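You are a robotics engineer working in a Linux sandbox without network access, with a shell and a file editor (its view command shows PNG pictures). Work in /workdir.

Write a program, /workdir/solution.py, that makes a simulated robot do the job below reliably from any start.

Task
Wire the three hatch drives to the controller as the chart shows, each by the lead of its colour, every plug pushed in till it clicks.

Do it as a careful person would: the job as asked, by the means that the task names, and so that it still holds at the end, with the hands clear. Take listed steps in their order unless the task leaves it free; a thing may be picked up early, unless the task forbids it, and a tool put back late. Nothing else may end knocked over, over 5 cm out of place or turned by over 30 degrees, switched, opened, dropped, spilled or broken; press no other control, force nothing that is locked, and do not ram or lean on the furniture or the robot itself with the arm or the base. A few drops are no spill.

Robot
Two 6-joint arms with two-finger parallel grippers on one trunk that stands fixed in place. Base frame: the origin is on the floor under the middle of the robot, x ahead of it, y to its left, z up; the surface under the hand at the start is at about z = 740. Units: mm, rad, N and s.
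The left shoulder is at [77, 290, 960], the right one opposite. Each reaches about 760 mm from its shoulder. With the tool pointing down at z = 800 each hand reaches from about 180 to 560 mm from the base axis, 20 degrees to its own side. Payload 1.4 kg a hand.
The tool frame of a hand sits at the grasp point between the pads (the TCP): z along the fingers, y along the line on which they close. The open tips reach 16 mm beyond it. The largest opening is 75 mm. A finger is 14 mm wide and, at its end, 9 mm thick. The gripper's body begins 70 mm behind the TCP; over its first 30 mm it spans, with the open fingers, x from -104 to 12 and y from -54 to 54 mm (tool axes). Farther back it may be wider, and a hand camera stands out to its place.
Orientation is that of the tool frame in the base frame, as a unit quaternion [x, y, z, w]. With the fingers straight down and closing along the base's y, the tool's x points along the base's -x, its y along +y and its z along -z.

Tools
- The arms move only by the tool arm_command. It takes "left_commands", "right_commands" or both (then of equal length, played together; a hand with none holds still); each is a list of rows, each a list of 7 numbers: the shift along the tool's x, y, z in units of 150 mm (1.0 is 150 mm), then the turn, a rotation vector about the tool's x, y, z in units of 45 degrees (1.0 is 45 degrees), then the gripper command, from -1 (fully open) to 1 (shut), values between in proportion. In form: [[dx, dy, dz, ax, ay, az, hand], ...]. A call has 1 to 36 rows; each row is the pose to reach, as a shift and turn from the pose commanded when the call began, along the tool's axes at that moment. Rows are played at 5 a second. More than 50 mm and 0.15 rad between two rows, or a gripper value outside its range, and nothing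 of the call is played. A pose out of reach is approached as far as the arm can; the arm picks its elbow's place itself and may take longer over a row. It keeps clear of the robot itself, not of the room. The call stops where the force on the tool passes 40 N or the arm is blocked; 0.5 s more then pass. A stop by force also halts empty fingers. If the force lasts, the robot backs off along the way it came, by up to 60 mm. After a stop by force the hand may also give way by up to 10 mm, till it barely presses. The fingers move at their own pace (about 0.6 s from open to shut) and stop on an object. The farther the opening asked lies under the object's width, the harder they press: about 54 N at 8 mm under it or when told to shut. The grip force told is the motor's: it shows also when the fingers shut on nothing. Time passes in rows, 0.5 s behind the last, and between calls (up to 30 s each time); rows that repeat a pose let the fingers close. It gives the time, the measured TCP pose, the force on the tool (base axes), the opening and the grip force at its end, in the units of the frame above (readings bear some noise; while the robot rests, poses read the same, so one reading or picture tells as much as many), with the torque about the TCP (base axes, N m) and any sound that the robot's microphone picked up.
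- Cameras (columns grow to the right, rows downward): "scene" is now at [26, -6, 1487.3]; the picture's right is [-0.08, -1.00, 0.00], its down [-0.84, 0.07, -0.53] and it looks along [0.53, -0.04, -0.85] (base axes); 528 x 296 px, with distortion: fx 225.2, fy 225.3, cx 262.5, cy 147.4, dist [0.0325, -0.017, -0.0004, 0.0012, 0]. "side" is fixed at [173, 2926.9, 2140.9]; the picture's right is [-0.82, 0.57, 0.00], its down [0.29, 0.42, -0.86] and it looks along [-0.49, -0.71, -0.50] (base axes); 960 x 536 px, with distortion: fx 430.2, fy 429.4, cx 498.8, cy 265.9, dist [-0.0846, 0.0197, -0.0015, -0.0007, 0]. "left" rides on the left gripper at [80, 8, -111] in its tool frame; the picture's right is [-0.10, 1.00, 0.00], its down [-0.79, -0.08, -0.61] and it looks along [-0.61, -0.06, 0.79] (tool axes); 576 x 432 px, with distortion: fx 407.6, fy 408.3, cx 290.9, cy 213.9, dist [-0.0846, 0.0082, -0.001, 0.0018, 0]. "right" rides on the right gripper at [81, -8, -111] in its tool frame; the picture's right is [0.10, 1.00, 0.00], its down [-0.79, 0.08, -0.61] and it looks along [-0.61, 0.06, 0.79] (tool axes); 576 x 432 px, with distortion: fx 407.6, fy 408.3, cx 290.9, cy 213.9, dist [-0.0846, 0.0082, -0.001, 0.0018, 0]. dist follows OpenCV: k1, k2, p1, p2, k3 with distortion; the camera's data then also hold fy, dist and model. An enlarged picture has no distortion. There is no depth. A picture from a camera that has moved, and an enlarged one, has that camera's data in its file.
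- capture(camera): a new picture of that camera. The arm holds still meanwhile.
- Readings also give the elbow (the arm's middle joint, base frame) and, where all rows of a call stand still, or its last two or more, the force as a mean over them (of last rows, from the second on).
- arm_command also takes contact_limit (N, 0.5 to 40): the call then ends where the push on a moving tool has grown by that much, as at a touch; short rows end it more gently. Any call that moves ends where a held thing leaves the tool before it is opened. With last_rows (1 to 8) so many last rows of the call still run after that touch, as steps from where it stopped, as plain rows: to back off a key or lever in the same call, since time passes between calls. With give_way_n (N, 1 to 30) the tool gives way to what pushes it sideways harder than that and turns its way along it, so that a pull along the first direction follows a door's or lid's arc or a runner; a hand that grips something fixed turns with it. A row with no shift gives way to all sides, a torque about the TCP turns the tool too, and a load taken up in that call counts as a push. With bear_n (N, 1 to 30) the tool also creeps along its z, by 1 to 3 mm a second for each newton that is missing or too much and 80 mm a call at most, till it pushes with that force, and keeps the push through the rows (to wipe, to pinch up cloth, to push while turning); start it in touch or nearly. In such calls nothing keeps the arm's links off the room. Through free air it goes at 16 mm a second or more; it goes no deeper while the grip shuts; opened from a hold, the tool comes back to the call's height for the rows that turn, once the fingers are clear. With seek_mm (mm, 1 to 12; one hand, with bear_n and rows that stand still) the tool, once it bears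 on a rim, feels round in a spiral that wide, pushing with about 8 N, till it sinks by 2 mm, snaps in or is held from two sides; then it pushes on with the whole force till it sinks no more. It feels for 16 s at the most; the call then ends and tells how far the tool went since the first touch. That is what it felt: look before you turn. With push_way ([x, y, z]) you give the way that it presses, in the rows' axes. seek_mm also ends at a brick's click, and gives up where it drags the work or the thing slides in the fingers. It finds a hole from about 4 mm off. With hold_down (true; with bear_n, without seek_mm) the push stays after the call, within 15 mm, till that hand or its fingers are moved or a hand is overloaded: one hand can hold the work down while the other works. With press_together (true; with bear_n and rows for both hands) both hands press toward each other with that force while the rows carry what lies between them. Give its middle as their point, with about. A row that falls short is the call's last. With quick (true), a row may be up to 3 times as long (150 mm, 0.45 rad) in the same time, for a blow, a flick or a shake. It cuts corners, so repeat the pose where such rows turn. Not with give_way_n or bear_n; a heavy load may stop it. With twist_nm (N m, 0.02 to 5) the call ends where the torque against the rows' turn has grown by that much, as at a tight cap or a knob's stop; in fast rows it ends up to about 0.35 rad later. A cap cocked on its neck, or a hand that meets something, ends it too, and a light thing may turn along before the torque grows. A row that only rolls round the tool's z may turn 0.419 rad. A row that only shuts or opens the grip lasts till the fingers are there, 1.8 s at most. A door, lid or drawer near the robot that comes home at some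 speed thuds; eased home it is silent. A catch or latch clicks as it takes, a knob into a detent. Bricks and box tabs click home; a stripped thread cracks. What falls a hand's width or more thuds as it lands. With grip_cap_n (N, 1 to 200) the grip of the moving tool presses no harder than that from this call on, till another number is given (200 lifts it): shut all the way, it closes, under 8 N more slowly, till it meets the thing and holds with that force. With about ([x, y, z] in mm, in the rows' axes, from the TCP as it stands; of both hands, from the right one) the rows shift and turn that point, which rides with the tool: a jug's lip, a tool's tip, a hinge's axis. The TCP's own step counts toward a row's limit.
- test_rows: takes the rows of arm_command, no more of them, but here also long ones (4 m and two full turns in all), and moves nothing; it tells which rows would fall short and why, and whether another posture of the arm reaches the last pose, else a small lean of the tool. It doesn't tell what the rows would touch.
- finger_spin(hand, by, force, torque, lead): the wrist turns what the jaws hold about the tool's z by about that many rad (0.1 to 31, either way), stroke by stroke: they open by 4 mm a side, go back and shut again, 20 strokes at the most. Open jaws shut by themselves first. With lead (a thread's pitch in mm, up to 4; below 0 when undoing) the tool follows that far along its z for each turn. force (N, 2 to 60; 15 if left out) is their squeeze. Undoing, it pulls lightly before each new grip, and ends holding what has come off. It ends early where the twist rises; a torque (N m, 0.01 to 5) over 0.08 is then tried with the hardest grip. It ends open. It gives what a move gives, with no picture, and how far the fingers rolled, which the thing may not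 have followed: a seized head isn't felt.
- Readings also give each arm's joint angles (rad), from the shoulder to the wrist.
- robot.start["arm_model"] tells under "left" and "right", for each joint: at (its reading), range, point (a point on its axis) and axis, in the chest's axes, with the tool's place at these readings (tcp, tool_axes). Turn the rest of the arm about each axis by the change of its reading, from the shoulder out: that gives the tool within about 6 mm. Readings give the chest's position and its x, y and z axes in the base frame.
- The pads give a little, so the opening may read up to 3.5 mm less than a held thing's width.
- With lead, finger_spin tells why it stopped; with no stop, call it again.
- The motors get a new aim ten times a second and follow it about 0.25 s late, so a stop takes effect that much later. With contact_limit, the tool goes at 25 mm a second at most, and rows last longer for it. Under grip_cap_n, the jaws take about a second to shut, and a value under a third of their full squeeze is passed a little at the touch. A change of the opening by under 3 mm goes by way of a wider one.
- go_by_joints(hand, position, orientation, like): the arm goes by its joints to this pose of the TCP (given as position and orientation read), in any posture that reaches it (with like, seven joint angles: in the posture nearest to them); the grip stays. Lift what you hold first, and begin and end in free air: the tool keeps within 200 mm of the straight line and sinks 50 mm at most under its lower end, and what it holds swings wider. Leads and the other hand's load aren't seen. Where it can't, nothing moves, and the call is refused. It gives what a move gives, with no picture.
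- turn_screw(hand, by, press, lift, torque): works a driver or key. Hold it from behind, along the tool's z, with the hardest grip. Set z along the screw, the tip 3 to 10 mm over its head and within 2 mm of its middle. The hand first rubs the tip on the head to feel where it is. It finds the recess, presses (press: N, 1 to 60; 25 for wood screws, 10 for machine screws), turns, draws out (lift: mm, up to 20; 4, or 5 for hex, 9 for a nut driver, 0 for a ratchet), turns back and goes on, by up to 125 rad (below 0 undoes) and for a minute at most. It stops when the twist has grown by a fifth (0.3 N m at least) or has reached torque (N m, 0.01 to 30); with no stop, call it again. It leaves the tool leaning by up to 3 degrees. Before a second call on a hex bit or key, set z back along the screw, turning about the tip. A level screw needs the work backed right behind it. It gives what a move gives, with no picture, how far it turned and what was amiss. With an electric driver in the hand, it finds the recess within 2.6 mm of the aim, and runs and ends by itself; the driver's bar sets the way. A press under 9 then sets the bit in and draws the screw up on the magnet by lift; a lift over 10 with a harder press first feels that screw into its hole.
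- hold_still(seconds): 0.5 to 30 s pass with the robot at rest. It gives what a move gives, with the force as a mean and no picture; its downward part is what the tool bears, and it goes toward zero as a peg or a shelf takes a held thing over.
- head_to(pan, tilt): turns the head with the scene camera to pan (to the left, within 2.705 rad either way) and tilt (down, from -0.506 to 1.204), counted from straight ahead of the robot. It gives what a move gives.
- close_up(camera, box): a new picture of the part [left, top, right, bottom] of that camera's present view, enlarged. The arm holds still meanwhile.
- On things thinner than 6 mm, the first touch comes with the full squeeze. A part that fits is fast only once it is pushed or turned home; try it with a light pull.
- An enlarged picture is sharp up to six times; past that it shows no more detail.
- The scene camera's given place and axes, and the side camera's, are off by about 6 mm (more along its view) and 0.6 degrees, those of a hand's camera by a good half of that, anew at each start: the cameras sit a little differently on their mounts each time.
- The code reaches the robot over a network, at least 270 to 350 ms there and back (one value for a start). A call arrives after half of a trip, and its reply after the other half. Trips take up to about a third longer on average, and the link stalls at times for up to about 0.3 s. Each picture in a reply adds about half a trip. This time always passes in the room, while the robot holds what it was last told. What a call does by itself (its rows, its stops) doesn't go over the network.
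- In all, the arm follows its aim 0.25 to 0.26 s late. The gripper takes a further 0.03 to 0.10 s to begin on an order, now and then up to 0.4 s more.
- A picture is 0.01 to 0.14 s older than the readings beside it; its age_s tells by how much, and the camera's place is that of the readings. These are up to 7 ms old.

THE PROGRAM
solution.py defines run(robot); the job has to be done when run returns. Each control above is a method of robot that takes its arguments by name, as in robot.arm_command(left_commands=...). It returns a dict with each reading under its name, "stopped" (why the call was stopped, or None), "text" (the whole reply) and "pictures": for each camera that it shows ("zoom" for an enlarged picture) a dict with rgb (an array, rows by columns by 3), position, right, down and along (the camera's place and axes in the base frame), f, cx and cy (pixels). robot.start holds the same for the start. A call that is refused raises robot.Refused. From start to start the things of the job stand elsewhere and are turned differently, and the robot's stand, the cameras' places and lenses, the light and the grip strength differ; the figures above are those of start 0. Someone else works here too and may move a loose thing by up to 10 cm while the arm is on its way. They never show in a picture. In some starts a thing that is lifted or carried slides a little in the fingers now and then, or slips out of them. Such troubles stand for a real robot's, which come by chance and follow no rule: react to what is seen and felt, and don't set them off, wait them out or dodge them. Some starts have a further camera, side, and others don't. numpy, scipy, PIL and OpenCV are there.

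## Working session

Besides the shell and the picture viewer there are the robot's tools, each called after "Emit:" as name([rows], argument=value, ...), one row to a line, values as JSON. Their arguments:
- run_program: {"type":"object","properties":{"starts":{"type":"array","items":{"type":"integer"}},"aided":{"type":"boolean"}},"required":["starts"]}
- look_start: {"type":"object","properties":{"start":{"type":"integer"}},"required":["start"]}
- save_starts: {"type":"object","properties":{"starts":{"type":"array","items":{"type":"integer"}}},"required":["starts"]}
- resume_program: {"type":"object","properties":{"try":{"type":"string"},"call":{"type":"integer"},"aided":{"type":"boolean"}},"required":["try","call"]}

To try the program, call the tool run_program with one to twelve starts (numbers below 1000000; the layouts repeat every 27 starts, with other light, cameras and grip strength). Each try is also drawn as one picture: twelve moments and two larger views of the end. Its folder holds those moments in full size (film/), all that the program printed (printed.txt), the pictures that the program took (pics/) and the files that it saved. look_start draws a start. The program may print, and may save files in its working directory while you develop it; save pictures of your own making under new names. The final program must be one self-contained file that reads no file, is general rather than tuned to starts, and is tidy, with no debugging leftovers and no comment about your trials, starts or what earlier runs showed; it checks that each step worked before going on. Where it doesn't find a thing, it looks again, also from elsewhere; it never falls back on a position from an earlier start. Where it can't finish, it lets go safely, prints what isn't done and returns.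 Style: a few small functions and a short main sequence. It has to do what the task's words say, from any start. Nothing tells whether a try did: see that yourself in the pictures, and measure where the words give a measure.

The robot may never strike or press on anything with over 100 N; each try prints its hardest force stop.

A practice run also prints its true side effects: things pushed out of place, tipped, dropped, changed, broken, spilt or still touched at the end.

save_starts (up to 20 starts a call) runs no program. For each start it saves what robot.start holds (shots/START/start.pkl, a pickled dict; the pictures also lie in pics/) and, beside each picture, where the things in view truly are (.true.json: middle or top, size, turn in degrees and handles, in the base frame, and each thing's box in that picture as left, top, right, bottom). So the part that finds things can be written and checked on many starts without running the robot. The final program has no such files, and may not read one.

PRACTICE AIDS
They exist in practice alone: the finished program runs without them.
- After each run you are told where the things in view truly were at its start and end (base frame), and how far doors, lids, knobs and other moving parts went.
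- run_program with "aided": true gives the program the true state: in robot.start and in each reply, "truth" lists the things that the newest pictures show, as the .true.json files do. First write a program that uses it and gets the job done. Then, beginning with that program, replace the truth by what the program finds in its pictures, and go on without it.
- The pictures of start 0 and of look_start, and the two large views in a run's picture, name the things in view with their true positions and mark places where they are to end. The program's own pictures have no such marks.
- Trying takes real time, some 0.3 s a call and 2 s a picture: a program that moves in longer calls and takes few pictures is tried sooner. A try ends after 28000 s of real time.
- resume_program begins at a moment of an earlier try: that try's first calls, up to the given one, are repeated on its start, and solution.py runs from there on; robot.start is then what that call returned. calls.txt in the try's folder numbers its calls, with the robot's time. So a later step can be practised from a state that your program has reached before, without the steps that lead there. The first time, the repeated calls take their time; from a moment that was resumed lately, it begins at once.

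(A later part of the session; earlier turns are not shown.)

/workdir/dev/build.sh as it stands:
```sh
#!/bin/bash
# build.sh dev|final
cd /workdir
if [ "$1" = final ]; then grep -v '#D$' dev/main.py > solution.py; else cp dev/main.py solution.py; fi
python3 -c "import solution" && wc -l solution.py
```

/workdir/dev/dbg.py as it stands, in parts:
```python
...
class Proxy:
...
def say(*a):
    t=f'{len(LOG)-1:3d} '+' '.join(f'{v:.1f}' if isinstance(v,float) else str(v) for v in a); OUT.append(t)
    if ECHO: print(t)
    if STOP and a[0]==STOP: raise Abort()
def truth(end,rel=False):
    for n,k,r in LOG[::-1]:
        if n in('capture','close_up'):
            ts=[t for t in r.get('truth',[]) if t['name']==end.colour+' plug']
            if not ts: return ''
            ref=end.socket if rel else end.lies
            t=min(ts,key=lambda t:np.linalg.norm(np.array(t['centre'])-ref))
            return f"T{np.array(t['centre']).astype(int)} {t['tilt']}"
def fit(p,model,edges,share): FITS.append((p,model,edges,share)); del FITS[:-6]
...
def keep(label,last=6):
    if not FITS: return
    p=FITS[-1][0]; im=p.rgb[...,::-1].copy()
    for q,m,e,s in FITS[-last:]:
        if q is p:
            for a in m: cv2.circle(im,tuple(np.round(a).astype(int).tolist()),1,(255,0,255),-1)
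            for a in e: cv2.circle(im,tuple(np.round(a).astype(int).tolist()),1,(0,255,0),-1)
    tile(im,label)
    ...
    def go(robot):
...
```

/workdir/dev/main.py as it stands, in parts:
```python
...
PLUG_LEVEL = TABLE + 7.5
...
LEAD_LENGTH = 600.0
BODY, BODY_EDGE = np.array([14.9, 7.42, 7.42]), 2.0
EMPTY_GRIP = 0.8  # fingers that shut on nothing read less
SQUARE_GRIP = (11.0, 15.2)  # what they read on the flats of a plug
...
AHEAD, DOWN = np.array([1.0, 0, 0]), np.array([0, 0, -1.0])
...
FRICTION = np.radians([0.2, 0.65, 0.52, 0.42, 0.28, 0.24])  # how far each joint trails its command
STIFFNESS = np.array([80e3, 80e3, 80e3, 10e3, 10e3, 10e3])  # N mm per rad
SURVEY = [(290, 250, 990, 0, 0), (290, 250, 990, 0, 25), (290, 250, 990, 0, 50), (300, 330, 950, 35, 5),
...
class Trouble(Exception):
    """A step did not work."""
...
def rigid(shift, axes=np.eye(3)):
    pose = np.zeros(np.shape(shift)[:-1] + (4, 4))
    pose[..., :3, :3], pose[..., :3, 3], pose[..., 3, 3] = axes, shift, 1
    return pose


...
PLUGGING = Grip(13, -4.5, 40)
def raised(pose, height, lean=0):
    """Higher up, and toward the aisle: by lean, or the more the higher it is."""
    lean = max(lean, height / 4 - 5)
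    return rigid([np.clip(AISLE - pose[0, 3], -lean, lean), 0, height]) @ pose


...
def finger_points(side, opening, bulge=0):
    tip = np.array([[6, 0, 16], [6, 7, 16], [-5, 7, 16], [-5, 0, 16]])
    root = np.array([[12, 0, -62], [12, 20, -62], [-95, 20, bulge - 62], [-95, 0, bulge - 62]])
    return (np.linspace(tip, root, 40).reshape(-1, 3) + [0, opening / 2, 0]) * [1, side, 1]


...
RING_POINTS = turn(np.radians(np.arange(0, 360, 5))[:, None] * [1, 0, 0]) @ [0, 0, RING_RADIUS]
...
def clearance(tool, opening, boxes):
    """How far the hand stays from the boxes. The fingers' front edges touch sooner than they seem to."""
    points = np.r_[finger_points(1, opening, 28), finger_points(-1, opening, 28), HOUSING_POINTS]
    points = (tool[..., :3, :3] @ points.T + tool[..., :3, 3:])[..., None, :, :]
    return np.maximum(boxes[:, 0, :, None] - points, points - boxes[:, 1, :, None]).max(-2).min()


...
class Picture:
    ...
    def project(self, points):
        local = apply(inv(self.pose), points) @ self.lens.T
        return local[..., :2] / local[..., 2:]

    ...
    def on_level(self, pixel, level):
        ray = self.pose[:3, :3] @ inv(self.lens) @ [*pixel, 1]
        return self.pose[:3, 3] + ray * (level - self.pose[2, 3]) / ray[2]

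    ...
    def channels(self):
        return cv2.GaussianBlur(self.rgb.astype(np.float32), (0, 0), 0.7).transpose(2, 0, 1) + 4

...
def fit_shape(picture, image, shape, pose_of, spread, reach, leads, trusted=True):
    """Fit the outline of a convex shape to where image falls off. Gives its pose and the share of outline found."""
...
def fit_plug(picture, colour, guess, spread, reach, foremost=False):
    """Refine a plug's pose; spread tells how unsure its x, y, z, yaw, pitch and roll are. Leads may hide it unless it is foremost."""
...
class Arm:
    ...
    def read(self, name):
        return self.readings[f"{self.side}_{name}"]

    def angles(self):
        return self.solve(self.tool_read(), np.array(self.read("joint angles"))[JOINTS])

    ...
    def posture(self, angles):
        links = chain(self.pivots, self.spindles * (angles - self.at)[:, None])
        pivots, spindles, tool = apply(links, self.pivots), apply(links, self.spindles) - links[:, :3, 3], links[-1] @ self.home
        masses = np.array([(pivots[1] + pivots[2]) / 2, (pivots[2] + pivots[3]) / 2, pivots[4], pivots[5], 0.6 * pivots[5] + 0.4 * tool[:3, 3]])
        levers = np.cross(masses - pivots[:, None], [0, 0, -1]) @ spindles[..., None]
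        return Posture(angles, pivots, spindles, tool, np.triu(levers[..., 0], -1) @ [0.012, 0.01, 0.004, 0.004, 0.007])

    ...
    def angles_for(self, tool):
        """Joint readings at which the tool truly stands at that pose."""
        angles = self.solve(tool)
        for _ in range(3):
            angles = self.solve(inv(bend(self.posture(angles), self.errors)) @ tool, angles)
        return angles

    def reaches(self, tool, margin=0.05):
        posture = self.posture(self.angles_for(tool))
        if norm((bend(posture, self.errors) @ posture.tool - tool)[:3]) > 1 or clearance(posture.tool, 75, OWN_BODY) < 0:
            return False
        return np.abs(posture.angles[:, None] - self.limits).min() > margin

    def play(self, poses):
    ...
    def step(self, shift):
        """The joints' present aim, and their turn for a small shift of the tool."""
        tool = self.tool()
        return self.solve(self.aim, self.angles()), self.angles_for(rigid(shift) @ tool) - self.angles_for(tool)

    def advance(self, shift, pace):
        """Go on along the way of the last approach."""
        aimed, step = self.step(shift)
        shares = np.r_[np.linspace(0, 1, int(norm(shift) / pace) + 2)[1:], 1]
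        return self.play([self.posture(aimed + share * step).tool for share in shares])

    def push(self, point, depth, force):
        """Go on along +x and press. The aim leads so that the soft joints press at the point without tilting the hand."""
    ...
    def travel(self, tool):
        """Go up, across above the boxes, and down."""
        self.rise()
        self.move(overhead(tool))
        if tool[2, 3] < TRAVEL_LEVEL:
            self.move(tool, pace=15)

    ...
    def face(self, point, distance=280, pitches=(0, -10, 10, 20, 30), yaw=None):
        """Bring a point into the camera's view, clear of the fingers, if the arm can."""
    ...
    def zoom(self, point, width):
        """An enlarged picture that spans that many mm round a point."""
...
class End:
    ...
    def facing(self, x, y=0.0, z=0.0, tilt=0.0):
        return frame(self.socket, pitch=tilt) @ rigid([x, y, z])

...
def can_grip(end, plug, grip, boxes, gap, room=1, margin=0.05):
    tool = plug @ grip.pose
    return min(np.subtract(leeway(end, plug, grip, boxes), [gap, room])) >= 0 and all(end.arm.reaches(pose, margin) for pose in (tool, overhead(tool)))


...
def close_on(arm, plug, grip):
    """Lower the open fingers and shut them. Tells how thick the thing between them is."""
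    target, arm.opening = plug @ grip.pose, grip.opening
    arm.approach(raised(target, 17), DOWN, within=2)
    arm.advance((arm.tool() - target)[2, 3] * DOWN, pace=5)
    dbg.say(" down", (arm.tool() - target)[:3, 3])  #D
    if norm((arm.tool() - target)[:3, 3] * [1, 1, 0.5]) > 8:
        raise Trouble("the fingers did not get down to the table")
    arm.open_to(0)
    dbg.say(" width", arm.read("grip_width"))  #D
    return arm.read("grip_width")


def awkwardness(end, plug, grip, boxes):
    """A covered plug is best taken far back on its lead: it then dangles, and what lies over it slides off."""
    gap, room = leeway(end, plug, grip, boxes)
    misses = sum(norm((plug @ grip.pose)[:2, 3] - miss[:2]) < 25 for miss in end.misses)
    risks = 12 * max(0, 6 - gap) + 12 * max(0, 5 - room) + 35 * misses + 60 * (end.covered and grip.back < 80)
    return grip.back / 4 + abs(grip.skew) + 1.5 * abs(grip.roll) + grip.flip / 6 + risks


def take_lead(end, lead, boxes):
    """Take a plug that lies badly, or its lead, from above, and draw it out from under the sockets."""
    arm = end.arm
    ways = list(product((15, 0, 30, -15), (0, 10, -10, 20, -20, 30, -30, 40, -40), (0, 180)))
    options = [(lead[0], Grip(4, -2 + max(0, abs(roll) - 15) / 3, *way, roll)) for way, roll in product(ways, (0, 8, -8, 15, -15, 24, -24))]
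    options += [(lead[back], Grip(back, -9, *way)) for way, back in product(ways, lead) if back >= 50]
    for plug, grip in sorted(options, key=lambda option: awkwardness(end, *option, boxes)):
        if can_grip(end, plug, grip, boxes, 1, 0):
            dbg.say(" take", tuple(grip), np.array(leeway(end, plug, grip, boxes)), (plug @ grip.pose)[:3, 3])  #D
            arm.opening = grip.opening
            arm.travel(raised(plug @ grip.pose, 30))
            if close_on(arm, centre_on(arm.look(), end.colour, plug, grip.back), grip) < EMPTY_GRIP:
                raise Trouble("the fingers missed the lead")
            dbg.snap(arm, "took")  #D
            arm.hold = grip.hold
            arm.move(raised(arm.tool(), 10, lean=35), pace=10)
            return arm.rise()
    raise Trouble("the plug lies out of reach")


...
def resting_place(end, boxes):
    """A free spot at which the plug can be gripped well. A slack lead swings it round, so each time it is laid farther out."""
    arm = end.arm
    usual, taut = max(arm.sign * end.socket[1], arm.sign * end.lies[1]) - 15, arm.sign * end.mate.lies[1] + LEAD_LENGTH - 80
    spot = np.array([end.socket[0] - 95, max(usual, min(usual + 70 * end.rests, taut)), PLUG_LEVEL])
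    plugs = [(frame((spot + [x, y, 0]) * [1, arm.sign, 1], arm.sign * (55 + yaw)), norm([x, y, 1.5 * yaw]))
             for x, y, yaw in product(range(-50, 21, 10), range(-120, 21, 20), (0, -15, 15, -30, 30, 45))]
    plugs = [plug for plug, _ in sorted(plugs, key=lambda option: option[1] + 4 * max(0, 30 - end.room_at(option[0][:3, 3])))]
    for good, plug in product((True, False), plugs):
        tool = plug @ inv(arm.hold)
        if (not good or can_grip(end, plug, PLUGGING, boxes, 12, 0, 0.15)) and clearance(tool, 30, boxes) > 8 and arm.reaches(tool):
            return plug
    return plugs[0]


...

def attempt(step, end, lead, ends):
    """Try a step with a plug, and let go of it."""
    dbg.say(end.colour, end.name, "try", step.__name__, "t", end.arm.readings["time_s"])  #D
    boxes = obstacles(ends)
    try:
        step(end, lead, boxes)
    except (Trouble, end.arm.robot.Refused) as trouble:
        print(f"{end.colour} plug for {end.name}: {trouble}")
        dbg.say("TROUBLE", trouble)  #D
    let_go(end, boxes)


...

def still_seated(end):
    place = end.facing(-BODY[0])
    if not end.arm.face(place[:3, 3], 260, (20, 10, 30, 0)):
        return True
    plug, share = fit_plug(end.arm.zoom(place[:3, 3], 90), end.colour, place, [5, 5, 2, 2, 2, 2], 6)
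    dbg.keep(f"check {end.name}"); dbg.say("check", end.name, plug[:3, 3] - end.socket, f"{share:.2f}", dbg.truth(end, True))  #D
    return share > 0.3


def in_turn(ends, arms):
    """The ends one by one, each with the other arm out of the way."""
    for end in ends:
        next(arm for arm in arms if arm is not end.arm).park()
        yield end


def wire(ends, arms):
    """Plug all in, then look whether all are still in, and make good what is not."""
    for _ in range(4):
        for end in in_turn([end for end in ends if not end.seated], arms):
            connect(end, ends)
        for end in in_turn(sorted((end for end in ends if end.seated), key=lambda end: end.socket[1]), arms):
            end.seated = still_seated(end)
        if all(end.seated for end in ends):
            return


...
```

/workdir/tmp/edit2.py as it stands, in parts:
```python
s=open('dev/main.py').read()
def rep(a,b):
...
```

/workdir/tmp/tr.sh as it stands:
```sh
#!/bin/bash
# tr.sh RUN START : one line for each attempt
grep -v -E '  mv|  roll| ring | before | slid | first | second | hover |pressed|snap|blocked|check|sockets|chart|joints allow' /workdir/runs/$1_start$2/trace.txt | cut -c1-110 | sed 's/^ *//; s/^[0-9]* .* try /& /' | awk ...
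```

```bash
cd /workdir; python3 - <<'E'
p='dev/main.py'; s=open(p).read()
def rep(a,b,n=1):
    global s
    assert s.count(a)==n,(a,s.count(a)); s=s.replace(a,b)
rep('[-95, 20, bulge - 62], [-95, 0','[-95, 20 + bulge / 4, bulge - 62], [-95, 0')
rep('''        return np.abs(posture.angles[:, None] - self.limits).min() > margin
''','''        return np.abs(posture.angles[:, None] - self.limits).min() > margin and posture.angles[2] < FOLDED
''')
rep('''STIFFNESS = np''','''FOLDED = 2.68  # an elbow bent more brings the wrist too near the shoulder
STIFFNESS = np''')
rep('''EMPTY_GRIP = 0.8''','''SEAT = 15.9  # the middle of a plug that is home stands less far before its ring
EMPTY_GRIP = 0.8''')
rep('''    """A covered plug is best taken far back on its lead: it then dangles, and what lies over it slides off."""
''','''    """Fingers that shut on a lead would also take one that runs beside it, so they need more room than on a plug."""
''')
rep('''12 * max(0, 5 - room) + 35 * misses + 60 * (end.covered and grip.back < 80)''','''(12 if grip.back < BODY[0] else 28) * max(0, 5 - room) + 35 * misses''')
rep('can_grip(end, plug, grip, boxes, 1, 0):\n            dbg.say(" take"','can_grip(end, plug, grip, boxes, 0, 0):\n            dbg.say(" take"')
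rep('''    """A free spot at which the plug can be gripped well. A slack lead swings it round, so each time it is laid farther out."""''','''    """A free spot at which the plug can be gripped well. If it was covered or laid down before, it is drawn farther out."""''')
rep('''    usual, taut = max(arm.sign * end.socket[1], arm.sign * end.lies[1]) - 15, arm.sign * end.mate.lies[1] + LEAD_LENGTH - 80
    spot = np.array([end.socket[0] - 95, max(usual, min(usual + 70 * end.rests, taut)), PLUG_LEVEL])
''','''    socket, lies, mate = arm.sign * np.array([end.socket, end.lies, end.mate.socket])[:, 1]
    usual, farthest = max(socket, lies) - 15, min(socket + 200, mate + LEAD_LENGTH - 80 if end.mate.seated else np.inf)
    spot = np.array([end.socket[0] - 95, max(usual, min(usual + 70 * bool(end.rests or end.covered), farthest)), PLUG_LEVEL])
''')
rep('did not get down to the table','did not get down')
rep('''def attempt(step, end, lead, ends):
    """Try a step with a plug, and let go of it."""''','''def attempt(step, end, seen, ends):
    """Try a step with a plug, given what was just seen of it, and let go."""''')
rep('''        step(end, lead, boxes)
''','''        step(end, seen, boxes)
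''')
a=s.index('def still_seated'); b=s.index('def in_turn')
s=s[:a]+'''def measure_standoff(end):
    """How far the plug's middle stands before the ring of its socket, or None if it is not seen there."""
    if not end.arm.face(end.facing(-SEAT)[:3, 3], 260, (20, 10, 30, 0)):
        return None
    picture = end.arm.zoom(end.facing(-SEAT)[:3, 3], 90)
    fits = [fit_plug(picture, end.colour, end.facing(-SEAT - out), [5, 5, 2, 2, 2, 2], 6) for out in (0, 8)]
    plug, share = max(fits, key=lambda fit: fit[1])
    guess = np.r_[end.socket[0], plug[1:3, 3]]
    ring, _ = fit_shape(picture, picture.channels().min(0) / 100, RING_POINTS, lambda x: rigid(guess + x), [4, 1, 1], 4, False)
    standoff = picture.on_level(picture.project(ring[:3, 3]), plug[2, 3])[0] - plug[0, 3]
    dbg.keep(f"check {end.name}"); dbg.say("check", end.name, plug[:3, 3] - end.socket, f"{share:.2f} ring {_:.2f} standoff {standoff:.2f}", dbg.truth(end, True))  #D
    return standoff if share > 0.3 else None


def press_again(end, standoff, boxes):
    arm, plug = end.arm, end.facing(-standoff)
    arm.opening = PLUGGING.opening
    if clearance(raised(plug @ PLUGGING.pose, 30), arm.opening, boxes) < 0:
        raise Trouble("there is no room to press the plug home")
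    arm.travel(raised(plug @ PLUGGING.pose, 30))
    if close_on(arm, plug, PLUGGING) < SQUARE_GRIP[0]:
        raise Trouble("the fingers missed the plug")
    dbg.pull(arm, end)  #D
    arm.push(end.socket, depth=standoff - SEAT + 3, force=21)


def secure(end, ends):
    """A tug on its lead may have drawn a plug out a little, or altogether. Tells whether it is home in the end."""
    standoff = measure_standoff(end)
    for _ in range(3):
        if dbg.TEST and _ < 2 and standoff: dbg.PULL = _ == 0; standoff = max(standoff, SEAT + 0.01)  #D
        if standoff is None or standoff < SEAT:
            break
        attempt(press_again, end, standoff, ends)
        standoff = measure_standoff(end)
    return standoff is not None and standoff < SEAT + 0.6


'''+s[b:]
rep('end.seated = still_seated(end)','end.seated = secure(end, ends)')
rep('''    dbg.pull(arm, end)  #D
''','''    if dbg.PULL: return arm.advance(-dbg.pull() * AHEAD, 1.5)  #D
''')
open(p,'w').write(s)
E
cat >> dev/dbg.py <<'E'
TEST=True; PULL=False
def pull():
    pull.n=getattr(pull,'n',-1)+1; return (14,18,22)[pull.n%3]
E
(python3 tmp/feas4.py $(seq 0 13) > tmp/a.txt &  python3 tmp/feas4.py $(seq 14 26) > tmp/b.txt; wait); cat tmp/a.txt tmp/b.txt | sed 's/ [0-9]*s//g'
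```

```text
0 bl . | br (4,-2.0,-15,0,0,0)g32->-105,-15,70 | rr . | yr* (4,-2.0,0,-10,0,8)g6->-105,-15,55 | yl . | rl (40, -8)
1 bl (40, -16) | br . | rr . | yr . | yl . | rl* (4,-2.0,30,0,0,-15)g6
2 bl . | br . | rr (40, 12) | yr . | yl (4,-2.0,0,0,0,0)g103->-105,-15,55 | rl* (4,-2.0,15,0,0,0)g35
3 bl (44, -4) | br . | rr (40, 8) | yr . | yl (40, -8) | rl (4,-2.0,0,0,0,0)g41->-105,-15,55
4 bl . | br (4,-2.0,0,10,0,0)g33->-105,-15,55 | rr (4,-2.0,30,0,0,-15)g80 | yr . | yl (4,-2.0,15,0,0,-8)g8 | rl* (4,-2.0,15,0,0,0)g35
5 bl . | br (40, 8) | rr (40, 4) | yr . | yl (4,-2.0,0,0,0,0)g111->-105,-15,55 | rl .
6 bl . | br . | rr (40, 12) | yr (4,-2.0,-15,0,0,0)g35->-115,5,55 | yl . | rl (40, -16)
7 bl (4,-2.0,0,0,0,0)g135->-105,-15,55 | br . | rr . | yr . | yl (4,-2.0,-15,0,0,0)g125->-115,-35,55 | rl (40, -12)
8 bl (40, -8) | br (44, 12) | rr (4,-2.0,0,0,0,0)g63->-105,-15,55 | yr . | yl . | rl .
9 bl (40, -8) | br (40, 12) | rr . | yr* (4,-2.0,30,0,0,15)g8 | yl . | rl (4,-2.0,15,0,0,0)g19
10 bl . | br (40, 4) | rr . | yr (40, 20) | yl . | rl .
11 bl (4,-2.0,0,10,0,0)g11->-105,-15,55 | br (4,-2.0,0,0,0,0)g19 | rr* (4,-2.0,15,0,0,0)g7 | yr (4,-2.0,15,10,0,-8)g105 | yl (4,-2.0,0,0,0,0)g80->-105,-15,55 | rl .
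12 bl (40, -16) | br . | rr (40, 16) | yr . | yl (4,-2.0,0,-10,0,0)g87->-105,-15,55 | rl (4,-2.0,0,0,0,0)g6
13 bl (44, -20) | br (4,-2.0,-15,0,0,0)g5 | rr (40, 4) | yr (40, 4) | yl . | rl (40, -8)
14 bl (40, -8) | br (4,1.0,15,0,0,24)g3 | rr (40, 4) | yr (40, 12) | yl . | rl* (4,-2.0,15,0,0,0)g22
15 bl (40, -20) | br . | rr (40, 8) | yr . | yl . | rl* (4,-2.0,30,0,0,-15)g7
16 bl . | br (40, 12) | rr (4,-2.0,15,0,0,0)g15 | yr (40, 16) | yl (4,-2.0,0,0,0,0)g98->-105,-15,55 | rl (4,-2.0,0,0,0,0)g18->-105,-15,55
17 bl (4,-2.0,0,0,0,0)g34->-105,-15,55 | br . | rr (40, 4) | yr . | yl (40, -8) | rl (4,-2.0,-15,0,0,0)g31->-95,-15,70
18 bl . | br . | rr . | yr . | yl (4,-2.0,0,0,0,0)g112 | rl .
19 bl . | br (40, 20) | rr (40, 4) | yr (4,-2.0,-15,0,0,0)g56->-115,5,55 | yl (4,-2.0,15,0,0,8)g126[np.True_, np.False_, np.True_, np.True_] | rl (4,-2.0,15,0,0,0)g6
20 bl (40, -8) | br . | rr . | yr . | yl (40, -16) | rl .
21 bl (4,-2.0,0,0,0,0)g128->-105,-15,55 | br . | rr (40, 4) | yr . | yl (4,-2.0,0,0,0,0)g113 | rl .
22 bl (40, -8) | br . | rr (40, 8) | yr . | yl (4,-2.0,-15,0,0,0)g111->-115,-35,55 | rl (4,-2.0,0,0,0,0)g25->-105,-15,55
23 bl (100,-9,30,0,0,0)g7 | br (40, 12) | rr* (4,-2.0,15,0,0,8)g5 | yr (40, 12) | yl (40, -8) | rl (4,-2.0,15,0,0,0)g7
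24 bl . | br (40, 4) | rr (40, 16) | yr (4,-2.0,15,0,0,-8)g71->-105,-15,55 | yl . | rl* (80,-9,30,0,0,0)g7
25 bl . | br (4,1.0,15,0,0,24)g7 | rr (40, 4) | yr . | yl (44, -16) | rl (40, -16)
26 bl (40, -16) | br (40, -4) | rr . | yr (4,-2.0,-15,0,0,0)g109 | yl (4,-2.0,-15,-10,0,0)g115->-115,-15,55 | rl (40, -8)
```

```bash
cd /workdir; python3 - <<'E'
p='dev/main.py'; s=open(p).read()
def rep(a,b,n=1):
    global s
    assert s.count(a)==n,(a,s.count(a)); s=s.replace(a,b)
rep(' and posture.angles[2] < FOLDED\n','\n')
rep('can_grip(end, plug, grip, boxes, 0, 0):\n','can_grip(end, plug, grip, boxes, 0, 0) and arm.angles_for(plug @ grip.pose)[2] < FOLDED:\n')
rep('# an elbow bent more brings the wrist too near the shoulder','# with the elbow bent more, a hand that points down may meet the shoulder')
open(p,'w').write(s)
E
bash dev/build.sh dev
```

```text
1079 solution.py
```

Emit:
run_program(starts=[38,31,78,45], aided=true)

```text
start 38: the program crashed; ended at 709 s after 291 calls; force stops 0; side effects: hatch lead yellow b is still touched; picture: runs/035_start38/film.png
truly, at the start (base frame, mm): red lead middle [386.0, 37.0, 743.0]; red plug middle [371.0, 340.0, 747.0], turned -20.0 degrees; red plug middle [387.0, -263.0, 747.0], turned -151.0 degrees; yellow lead middle [246.0, -164.0, 743.0]; yellow plug middle [272.0, 138.0, 747.0], turned -51.0 degrees; yellow plug middle [226.0, -467.0, 747.0], turned 124.0 degrees; blue lead middle [414.0, -81.0, 744.0]; blue plug middle [410.0, 217.0, 747.0], turned -89.0 degrees; blue plug middle [377.0, -364.0, 747.0], turned -55.0 degrees; wiring chart middle [695.0, -375.0, 873.0], turned -97.0 degrees
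truly, at the end (base frame, mm): red lead middle [375.0, 6.0, 771.0]; red plug middle [433.0, 279.0, 782.0], turned -88.0 degrees; red plug middle [433.0, -264.0, 782.0], turned -108.0 degrees; yellow lead middle [358.0, -88.0, 764.0]; yellow plug middle [433.0, 135.0, 782.0], turned -131.0 degrees; yellow plug middle [434.0, -330.0, 781.0], turned 178.0 degrees; blue lead middle [347.0, -53.0, 761.0]; blue plug middle [433.0, -9.0, 782.0], turned 83.0 degrees; blue plug middle [433.0, -201.0, 781.0], turned -175.0 degrees; wiring chart middle [695.0, -375.0, 873.0], turned -97.0 degrees
Traceback (most recent call last):
  File "/workdir/dev/dbg.py", line 61, in go
    try: run(Proxy(robot))
         ~~~^^^^^^^^^^^^^^
  File "solution.py", line 1072, in run
    wire(ends, arms)
    ~~~~^^^^^^^^^^^^
  File "solution.py", line 1062, in wire
    end.seated = secure(end, ends)
                 ~~~~~~^^^^^^^^^^^
  File "solution.py", line 1044, in secure
    attempt(press_again, end, standoff, ends)
    ~~~~~~~^^^^^^^^^^^^^^^^^^^^^^^^^^^^^^^^^^
  File "solution.py", line 977, in attempt
    step(end, seen, boxes)
    ~~~~^^^^^^^^^^^^^^^^^^
  File "solution.py", line 1034, in press_again
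    arm.push(end.socket, depth=standoff - SEAT + 3, force=21)
    ~~~~~~~~^^^^^^^^^^^^^^^^^^^^^^^^^^^^^^^^^^^^^^^^^^^^^^^^^
  File "solution.py", line 563, in push
    dbg.say(" pressed", self.held() - point, self.sounds, self.read("force"))  #D
                        ~~~~~~~~~^^
  File "solution.py", line 584, in held
    return apply(self.tool(), self.hold[:3, 3])
                              ~~~~~~~~~^^^^^^^
TypeError: 'NoneType' object is not subscriptable

start 31: the program crashed; ended at 692 s after 280 calls; force stops 0; side effects: hatch lead yellow b is still touched; picture: runs/035_start31/film.png
truly, at the start (base frame, mm): red lead middle [283.0, -90.0, 743.0]; red plug middle [336.0, 209.0, 747.0], turned 162.0 degrees; red plug middle [225.0, -388.0, 747.0], turned -163.0 degrees; yellow lead middle [354.0, -112.0, 743.0]; yellow plug middle [412.0, 185.0, 747.0], turned -164.0 degrees; yellow plug middle [292.0, -406.0, 747.0], turned -122.0 degrees; blue lead middle [383.0, 21.0, 744.0]; blue plug middle [380.0, 316.0, 747.0], turned -76.0 degrees; blue plug middle [360.0, -257.0, 747.0], turned -60.0 degrees; wiring chart middle [709.0, -329.0, 873.0], turned -88.0 degrees
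truly, at the end (base frame, mm): red lead middle [382.0, 58.0, 777.0]; red plug middle [433.0, 329.0, 782.0], turned -89.0 degrees; red plug middle [434.0, -213.0, 782.0], turned -108.0 degrees; yellow lead middle [339.0, -48.0, 754.0]; yellow plug middle [434.0, 185.0, 782.0], turned -113.0 degrees; yellow plug middle [434.0, -280.0, 782.0], turned -109.0 degrees; blue lead middle [278.0, -44.0, 756.0]; blue plug middle [433.0, 41.0, 782.0], turned 135.0 degrees; blue plug middle [434.0, -150.0, 782.0], turned 62.0 degrees; wiring chart middle [709.0, -329.0, 873.0], turned -88.0 degrees
Traceback (most recent call last):
  File "/workdir/dev/dbg.py", line 61, in go
    try: run(Proxy(robot))
         ~~~^^^^^^^^^^^^^^
  File "solution.py", line 1072, in run
    wire(ends, arms)
    ~~~~^^^^^^^^^^^^
  File "solution.py", line 1062, in wire
    end.seated = secure(end, ends)
                 ~~~~~~^^^^^^^^^^^
  File "solution.py", line 1044, in secure
    attempt(press_again, end, standoff, ends)
    ~~~~~~~^^^^^^^^^^^^^^^^^^^^^^^^^^^^^^^^^^
  File "solution.py", line 977, in attempt
    step(end, seen, boxes)
    ~~~~^^^^^^^^^^^^^^^^^^
  File "solution.py", line 1034, in press_again
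    arm.push(end.socket, depth=standoff - SEAT + 3, force=21)
    ~~~~~~~~^^^^^^^^^^^^^^^^^^^^^^^^^^^^^^^^^^^^^^^^^^^^^^^^^
  File "solution.py", line 563, in push
    dbg.say(" pressed", self.held() - point, self.sounds, self.read("force"))  #D
                        ~~~~~~~~~^^
  File "solution.py", line 584, in held
    return apply(self.tool(), self.hold[:3, 3])
                              ~~~~~~~~~^^^^^^^
TypeError: 'NoneType' object is not subscriptable

start 78: the program crashed; ended at 754 s after 314 calls; force stops 0; side effects: hatch lead yellow b is still touched; picture: runs/035_start78/film.png
truly, at the start (base frame, mm): red lead middle [348.0, -26.0, 743.0]; red plug middle [412.0, 271.0, 747.0], turned 96.0 degrees; red plug middle [278.0, -322.0, 747.0], turned 111.0 degrees; yellow lead middle [281.0, 73.0, 743.0]; yellow plug middle [336.0, 372.0, 747.0], turned -56.0 degrees; yellow plug middle [232.0, -227.0, 747.0], turned 119.0 degrees; blue lead middle [347.0, -11.0, 744.0]; blue plug middle [359.0, 291.0, 747.0], turned -123.0 degrees; blue plug middle [333.0, -313.0, 747.0], turned -1.0 degrees; wiring chart middle [697.0, -275.0, 873.0], turned -88.0 degrees
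truly, at the end (base frame, mm): red lead middle [380.0, 58.0, 774.0]; red plug middle [433.0, 329.0, 782.0], turned -87.0 degrees; red plug middle [433.0, -214.0, 782.0], turned 98.0 degrees; yellow lead middle [363.0, -41.0, 762.0]; yellow plug middle [434.0, 185.0, 782.0], turned -105.0 degrees; yellow plug middle [433.0, -280.0, 781.0], turned -170.0 degrees; blue lead middle [278.0, -49.0, 756.0]; blue plug middle [434.0, 40.0, 782.0], turned -47.0 degrees; blue plug middle [433.0, -150.0, 782.0], turned 41.0 degrees; wiring chart middle [697.0, -275.0, 873.0], turned -88.0 degrees
yellow plug for drive 2: the plug needs a new grip
Traceback (most recent call last):
  File "/workdir/dev/dbg.py", line 61, in go
    try: run(Proxy(robot))
         ~~~^^^^^^^^^^^^^^
  File "solution.py", line 1072, in run
    wire(ends, arms)
    ~~~~^^^^^^^^^^^^
  File "solution.py", line 1062, in wire
    end.seated = secure(end, ends)
                 ~~~~~~^^^^^^^^^^^
  File "solution.py", line 1044, in secure
    attempt(press_again, end, standoff, ends)
    ~~~~~~~^^^^^^^^^^^^^^^^^^^^^^^^^^^^^^^^^^
  File "solution.py", line 977, in attempt
    step(end, seen, boxes)
    ~~~~^^^^^^^^^^^^^^^^^^
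  File "solution.py", line 1034, in press_again
    arm.push(end.socket, depth=standoff - SEAT + 3, force=21)
    ~~~~~~~~^^^^^^^^^^^^^^^^^^^^^^^^^^^^^^^^^^^^^^^^^^^^^^^^^
  File "solution.py", line 563, in push
    dbg.say(" pressed", self.held() - point, self.sounds, self.read("force"))  #D
                        ~~~~~~~~~^^
  File "solution.py", line 584, in held
    return apply(self.tool(), self.hold[:3, 3])
                              ~~~~~~~~~^^^^^^^
TypeError: 'NoneType' object is not subscriptable

start 45: the program crashed; ended at 623 s after 257 calls; force stops 0; side effects: hatch lead yellow b is still touched; picture: runs/035_start45/film.png
truly, at the start (base frame, mm): red lead middle [386.0, 27.0, 744.0]; red plug middle [419.0, 327.0, 747.0], turned 7.0 degrees; red plug middle [378.0, -272.0, 747.0], turned -120.0 degrees; yellow lead middle [357.0, -122.0, 743.0]; yellow plug middle [327.0, 180.0, 747.0], turned 151.0 degrees; yellow plug middle [395.0, -424.0, 747.0], turned -101.0 degrees; blue lead middle [364.0, -47.0, 744.0]; blue plug middle [356.0, 250.0, 747.0], turned 109.0 degrees; blue plug middle [424.0, -341.0, 747.0], turned 53.0 degrees
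truly, at the end (base frame, mm): red lead middle [472.0, 8.0, 771.0]; red plug middle [534.0, 279.0, 782.0], turned -85.0 degrees; red plug middle [533.0, -263.0, 782.0], turned -95.0 degrees; yellow lead middle [457.0, -89.0, 761.0]; yellow plug middle [534.0, 135.0, 782.0], turned 82.0 degrees; yellow plug middle [533.0, -330.0, 781.0], turned 177.0 degrees; blue lead middle [434.0, -48.0, 760.0]; blue plug middle [533.0, -9.0, 783.0], turned 150.0 degrees; blue plug middle [533.0, -200.0, 782.0], turned 90.0 degrees; wiring chart middle [817.0, -355.0, 873.0], turned -101.0 degrees
Traceback (most recent call last):
  File "/workdir/dev/dbg.py", line 61, in go
    try: run(Proxy(robot))
         ~~~^^^^^^^^^^^^^^
  File "solution.py", line 1072, in run
    wire(ends, arms)
    ~~~~^^^^^^^^^^^^
  File "solution.py", line 1062, in wire
    end.seated = secure(end, ends)
                 ~~~~~~^^^^^^^^^^^
  File "solution.py", line 1044, in secure
    attempt(press_again, end, standoff, ends)
    ~~~~~~~^^^^^^^^^^^^^^^^^^^^^^^^^^^^^^^^^^
  File "solution.py", line 977, in attempt
    step(end, seen, boxes)
    ~~~~^^^^^^^^^^^^^^^^^^
  File "solution.py", line 1034, in press_again
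    arm.push(end.socket, depth=standoff - SEAT + 3, force=21)
    ~~~~~~~~^^^^^^^^^^^^^^^^^^^^^^^^^^^^^^^^^^^^^^^^^^^^^^^^^
  File "solution.py", line 563, in push
    dbg.say(" pressed", self.held() - point, self.sounds, self.read("force"))  #D
                        ~~~~~~~~~^^
  File "solution.py", line 584, in held
    return apply(self.tool(), self.hold[:3, 3])
                              ~~~~~~~~~^^^^^^^
TypeError: 'NoneType' object is not subscriptable
```

```bash
cd /workdir; python3 - <<'E'
p='dev/main.py'; s=open(p).read()
a='''        raise Trouble("the fingers missed the plug")
'''
assert s.count(a)==1
s=s.replace(a,a+"    arm.hold = PLUGGING.hold\n")
open(p,'w').write(s)
E
for s in 38 31 78 45; do echo == $s; grep -A40 -m1 ' check ' runs/035_start$s/trace.txt | grep -v -E '^ *File|^ +[a-z~^]|Error' | cut -c1-140; done; bash tmp/tr.sh 035 38 220 | head -20; bash dev/build.sh dev; sed -i 's/^TEST=True/TEST=True/' dev/dbg.py
```

```text
== 38
273 check controller C [-17.5   1.1   0.6] 0.91 ring 0.67 standoff 15.08 T[ 434 -330  782] 90
273 yellow controller C try press_again t 670.1
276    mv 0 [5.7 2.6 3.5] [ 0.3 -1.5  0.2]
277    mv 1 [3.7 1.3 1.6] [ 0.1 -1.   0.2]
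278    mv 2 [0.4 0.1 0.9] [ 0.  -0.1 -0.1]
279  down [-0.3  0.5 -0.3]
280  width 13.7
285 check controller C [-18.    0.    0.2] 0.91 ring 0.64 standoff 16.17 T[ 433 -330  781] 92
285 yellow controller C try press_again t 695.2
288    mv 0 [-1.7  0.5 -1.5] [0.1 0.3 0. ]
289  down [-0.6  0.1  2. ]
290  width 13.6
291    ! stopped in row 8 (right hand): the arm was blocked; the commanded pose is now the measured one
291 Traceback (most recent call last):

291 cpu 79.1 time 709.3
== 31
262 check controller C [-16.9   1.8  -0.4] 0.91 ring 0.64 standoff 15.05 T[ 433 -280  782] 89
262 yellow controller C try press_again t 654.0
265    mv 0 [ 5.5 -1.9  3. ] [-0.4 -1.7 -0.4]
266    mv 1 [ 2.7 -1.   0.8] [-0.  -0.8 -0.1]
267    mv 2 [ 0.4 -0.5  1.6] [ 0.2 -0.3 -0.1]
268  down [-0.7 -0.9 -1.6]
269  width 13.8
274 check controller C [-17.6   1.7  -0. ] 0.91 ring 0.64 standoff 15.59 T[ 433 -280  782] 91
274 yellow controller C try press_again t 678.5
277    mv 0 [ 0.1 -0.6  0.4] [ 0.1 -0.3 -0. ]
278  down [-0.4 -1.4 -0.3]
279  width 13.5
280    ! stopped in row 8 (right hand): the arm was blocked; the commanded pose is now the measured one
280 Traceback (most recent call last):

280 cpu 77.9 time 692.1
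== 78
296 check controller C [-17.2   1.5   1.3] 0.92 ring 0.67 standoff 15.37 T[ 434 -280  782] 91
296 yellow controller C try press_again t 717.2
299    mv 0 [ 5.3 -1.9  2.6] [-0.  -1.7 -0.3]
300    mv 1 [0.8 0.8 0. ] [-0.1 -0.4 -0.2]
301  down [2.5 1.8 0.2]
302  width 13.4
307 check controller C [-19.5   2.    1.6] 0.91 ring 0.66 standoff 17.02 T[ 433 -280  781] 93
307 yellow controller C try press_again t 738.9
310    mv 0 [ 2.6 -1.1  1.5] [ 0.  -0.4 -0. ]
311    mv 1 [1.1 0.4 1.3] [ 0.  -0.1 -0. ]
312  down [ 1.5  1.3 -0.4]
313  width 13.7
314    ! stopped in row 8 (right hand): the arm was blocked; the commanded pose is now the measured one
314 Traceback (most recent call last):

314 cpu 82.4 time 754.0
== 45
237 check controller C [-18.2   1.2   1.6] 0.91 ring 0.66 standoff 15.03 T[ 534 -330  782] 90
237 yellow controller C try press_again t 580.5
240    mv 0 [5.1 1.5 2. ] [ 0.2 -1.  -0. ]
241    mv 1 [4.6 0.7 2.5] [ 0.1 -1.  -0.1]
242    mv 2 [-0.4  1.  -2.3] [ 0.1  0.5 -0.2]
243  down [1.4 0.3 0.8]
244  width 13.7
246    ! right hand out of reach, approached as far as the arm can: row 1 (row 1: the arm can't take that pose from this posture; short by 0
249 check controller C [-18.9   0.5   0.7] 0.91 ring 0.67 standoff 16.60 T[ 533 -330  781] 93
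249 yellow controller C try press_again t 604.9
252    mv 0 [-17.7   1.6  -5.1] [ 0.1 -0.  -0.2]
253    mv 1 [-5.3  1.1 -0.7] [ 0.2  0.1 -0. ]
254    mv 2 [0.1 0.4 0.8] [-0.2 -0.4  0.2]
255  down [-1.9 -0.9 -1.9]
256  width 13.7
257    ! stopped in row 8 (right hand): the arm was blocked; the commanded pose is now the measured one
257 Traceback (most recent call last):

39 red c B | found [ 384 -264] -94 T[ 387 -263 747] 90 | take_lead t 124 | take (4, -2, 15, 0, 0, 0) [ 6 21] [ 385 -262 762] | width 13 | put down [ 352 -250] -55 | 
55 red c B | found [ 346 -258] -57 T[ 349 -258 747] 90 | 
57 yellow c C | found [ 220 -472 747 ] -94 T[ 226 -467 747] 90 | found [ 221 -471] -94 T[ 226 -467 747] 90 | 
61 blue c A | found [ 375 -373] -99 T[ 377 -372 747] 90 | plug_in t 174 | width 13 |  [-13 -0 -4] |  [-13 -0 -4] |  [-10 -0 -2] |  [-9 0 -3] |  [-9 -0 -2] | 
100 yellow drive 2 | found [263 129 747 ] 87 T[272 138 747] 90 | 
102 red drive 1 | found [360 332] 94 T[371 332 747] 90 | 
104 blue drive 3 | found [402 214] 80 T[410 219 747] 90 | plug_in t 269 | width 13 |  [-11 0 -4] |  [-10 0 -4] | 
131 yellow c C | found [ 221 -471] -94 T[ 226 -467 747] 90 | 
133 red c B | found [ 344 -269] -82 T[ 346 -269 747] 90 | plug_in t 335 | width 13 |  [-12 -0 -4] |  [-11 -0 -4] | 
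158 yellow c C | found [ 221 -471 747 ] -93 T[ 226 -467 747] 90 | plug_in t 395 | take (4, -2, 30, 0, 0, -15) [8e+01 3e+38] [ 226 -464 761] | width 13 | put down [ 352 -456] -55 | 
176 yellow c C | found [ 350 -457] -54 T[ 353 -454 747] 90 | plug_in t 444 | width 13 |  [-16 -0 -4] |  [-17 -0 -3] | 
199 red drive 1 | found [337 254 747 ] 72 T[347 258 747] 90 | found [337 253] 72 T[347 258 747] 90 | 
203 yellow drive 2 | found [258 113 747 ] 84 T[267 123 747] 90 | plug_in t 505 | take (4, -2, -15, 0, 0, 0) [91 30] [258 119 758] | width 13 | put down [329 135] 55 | 
220 yellow drive 2 | found [332 134] 56 T[339 141 747] 90 | plug_in t 551 | width 13 |  [-12 0 -3 ] |  [-12 -0 -3] | 
243 red drive 1 | found [337 254] 74 T[347 256 747] 90 | plug_in t 604 | width 13 |  [-12 0 -4] |  [-11 0 -4] | yellow c C try press_again t 670 | width 13 | yellow controller C try press_again t 695 | width 13 | Traceba

1080 solution.py
```

Emit:
run_program(starts=[45,47], aided=true)

```text
start 45: the program ran to its end; ended at 1702 s after 769 calls; force stops 0; side effects: none; picture: runs/036_start45/film.png
truly, at the start (base frame, mm): red lead middle [386.0, 27.0, 744.0]; red plug middle [419.0, 327.0, 747.0], turned 7.0 degrees; red plug middle [378.0, -272.0, 747.0], turned -120.0 degrees; yellow lead middle [357.0, -122.0, 743.0]; yellow plug middle [327.0, 180.0, 747.0], turned 151.0 degrees; yellow plug middle [395.0, -424.0, 747.0], turned -101.0 degrees; blue lead middle [364.0, -47.0, 744.0]; blue plug middle [356.0, 250.0, 747.0], turned 109.0 degrees; blue plug middle [424.0, -341.0, 747.0], turned 53.0 degrees
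truly, at the end (base frame, mm): red lead middle [471.0, 5.0, 767.0]; red plug middle [534.0, -264.0, 782.0], turned 94.0 degrees; yellow lead middle [457.0, -92.0, 759.0]; yellow plug middle [534.0, 136.0, 782.0], turned -56.0 degrees; yellow plug middle [533.0, -330.0, 781.0], turned 161.0 degrees; blue lead middle [428.0, -59.0, 758.0]; blue plug middle [534.0, -9.0, 782.0], turned 94.0 degrees; blue plug middle [533.0, -200.0, 781.0], turned 90.0 degrees; wiring chart middle [817.0, -355.0, 873.0], turned -101.0 degrees
red plug for drive 1: the fingers missed the plug
red plug for drive 1: the fingers missed the plug
red plug for drive 1: not found
blue plug for controller A: not found
red plug for drive 1: not found
ABORT

start 47: the program ran to its end; ended at 1703 s after 765 calls; force stops 0; side effects: none; picture: runs/036_start47/film.png
truly, at the start (base frame, mm): red lead middle [366.0, -160.0, 744.0]; red plug middle [392.0, 129.0, 747.0], turned -11.0 degrees; red plug middle [440.0, -447.0, 747.0], turned 180.0 degrees; yellow lead middle [396.0, -162.0, 743.0]; yellow plug middle [437.0, 137.0, 747.0], turned -131.0 degrees; yellow plug middle [359.0, -462.0, 747.0], turned -87.0 degrees; blue lead middle [476.0, -59.0, 743.0]; blue plug middle [468.0, 244.0, 747.0], turned -60.0 degrees; blue plug middle [479.0, -363.0, 747.0], turned -122.0 degrees
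truly, at the end (base frame, mm): red lead middle [480.0, -45.0, 777.0]; red plug middle [533.0, -314.0, 782.0], turned 114.0 degrees; yellow lead middle [438.0, -146.0, 752.0]; yellow plug middle [533.0, -380.0, 781.0], turned 172.0 degrees; blue lead middle [386.0, -131.0, 753.0]; blue plug middle [534.0, -60.0, 781.0], turned 70.0 degrees; blue plug middle [533.0, -250.0, 781.0], turned -174.0 degrees
red plug for drive 1: the fingers missed the plug
red plug for drive 1: the fingers missed the plug
red plug for drive 1: the fingers missed the plug
blue plug for controller A: not found
red plug for drive 1: not found
yellow plug for controller C: not found
blue plug for controller A: not found
yellow plug for controller C: not found
red plug for drive 1: not found
yellow plug for drive 2: not found
red plug for drive 1: not found
ABORT
```

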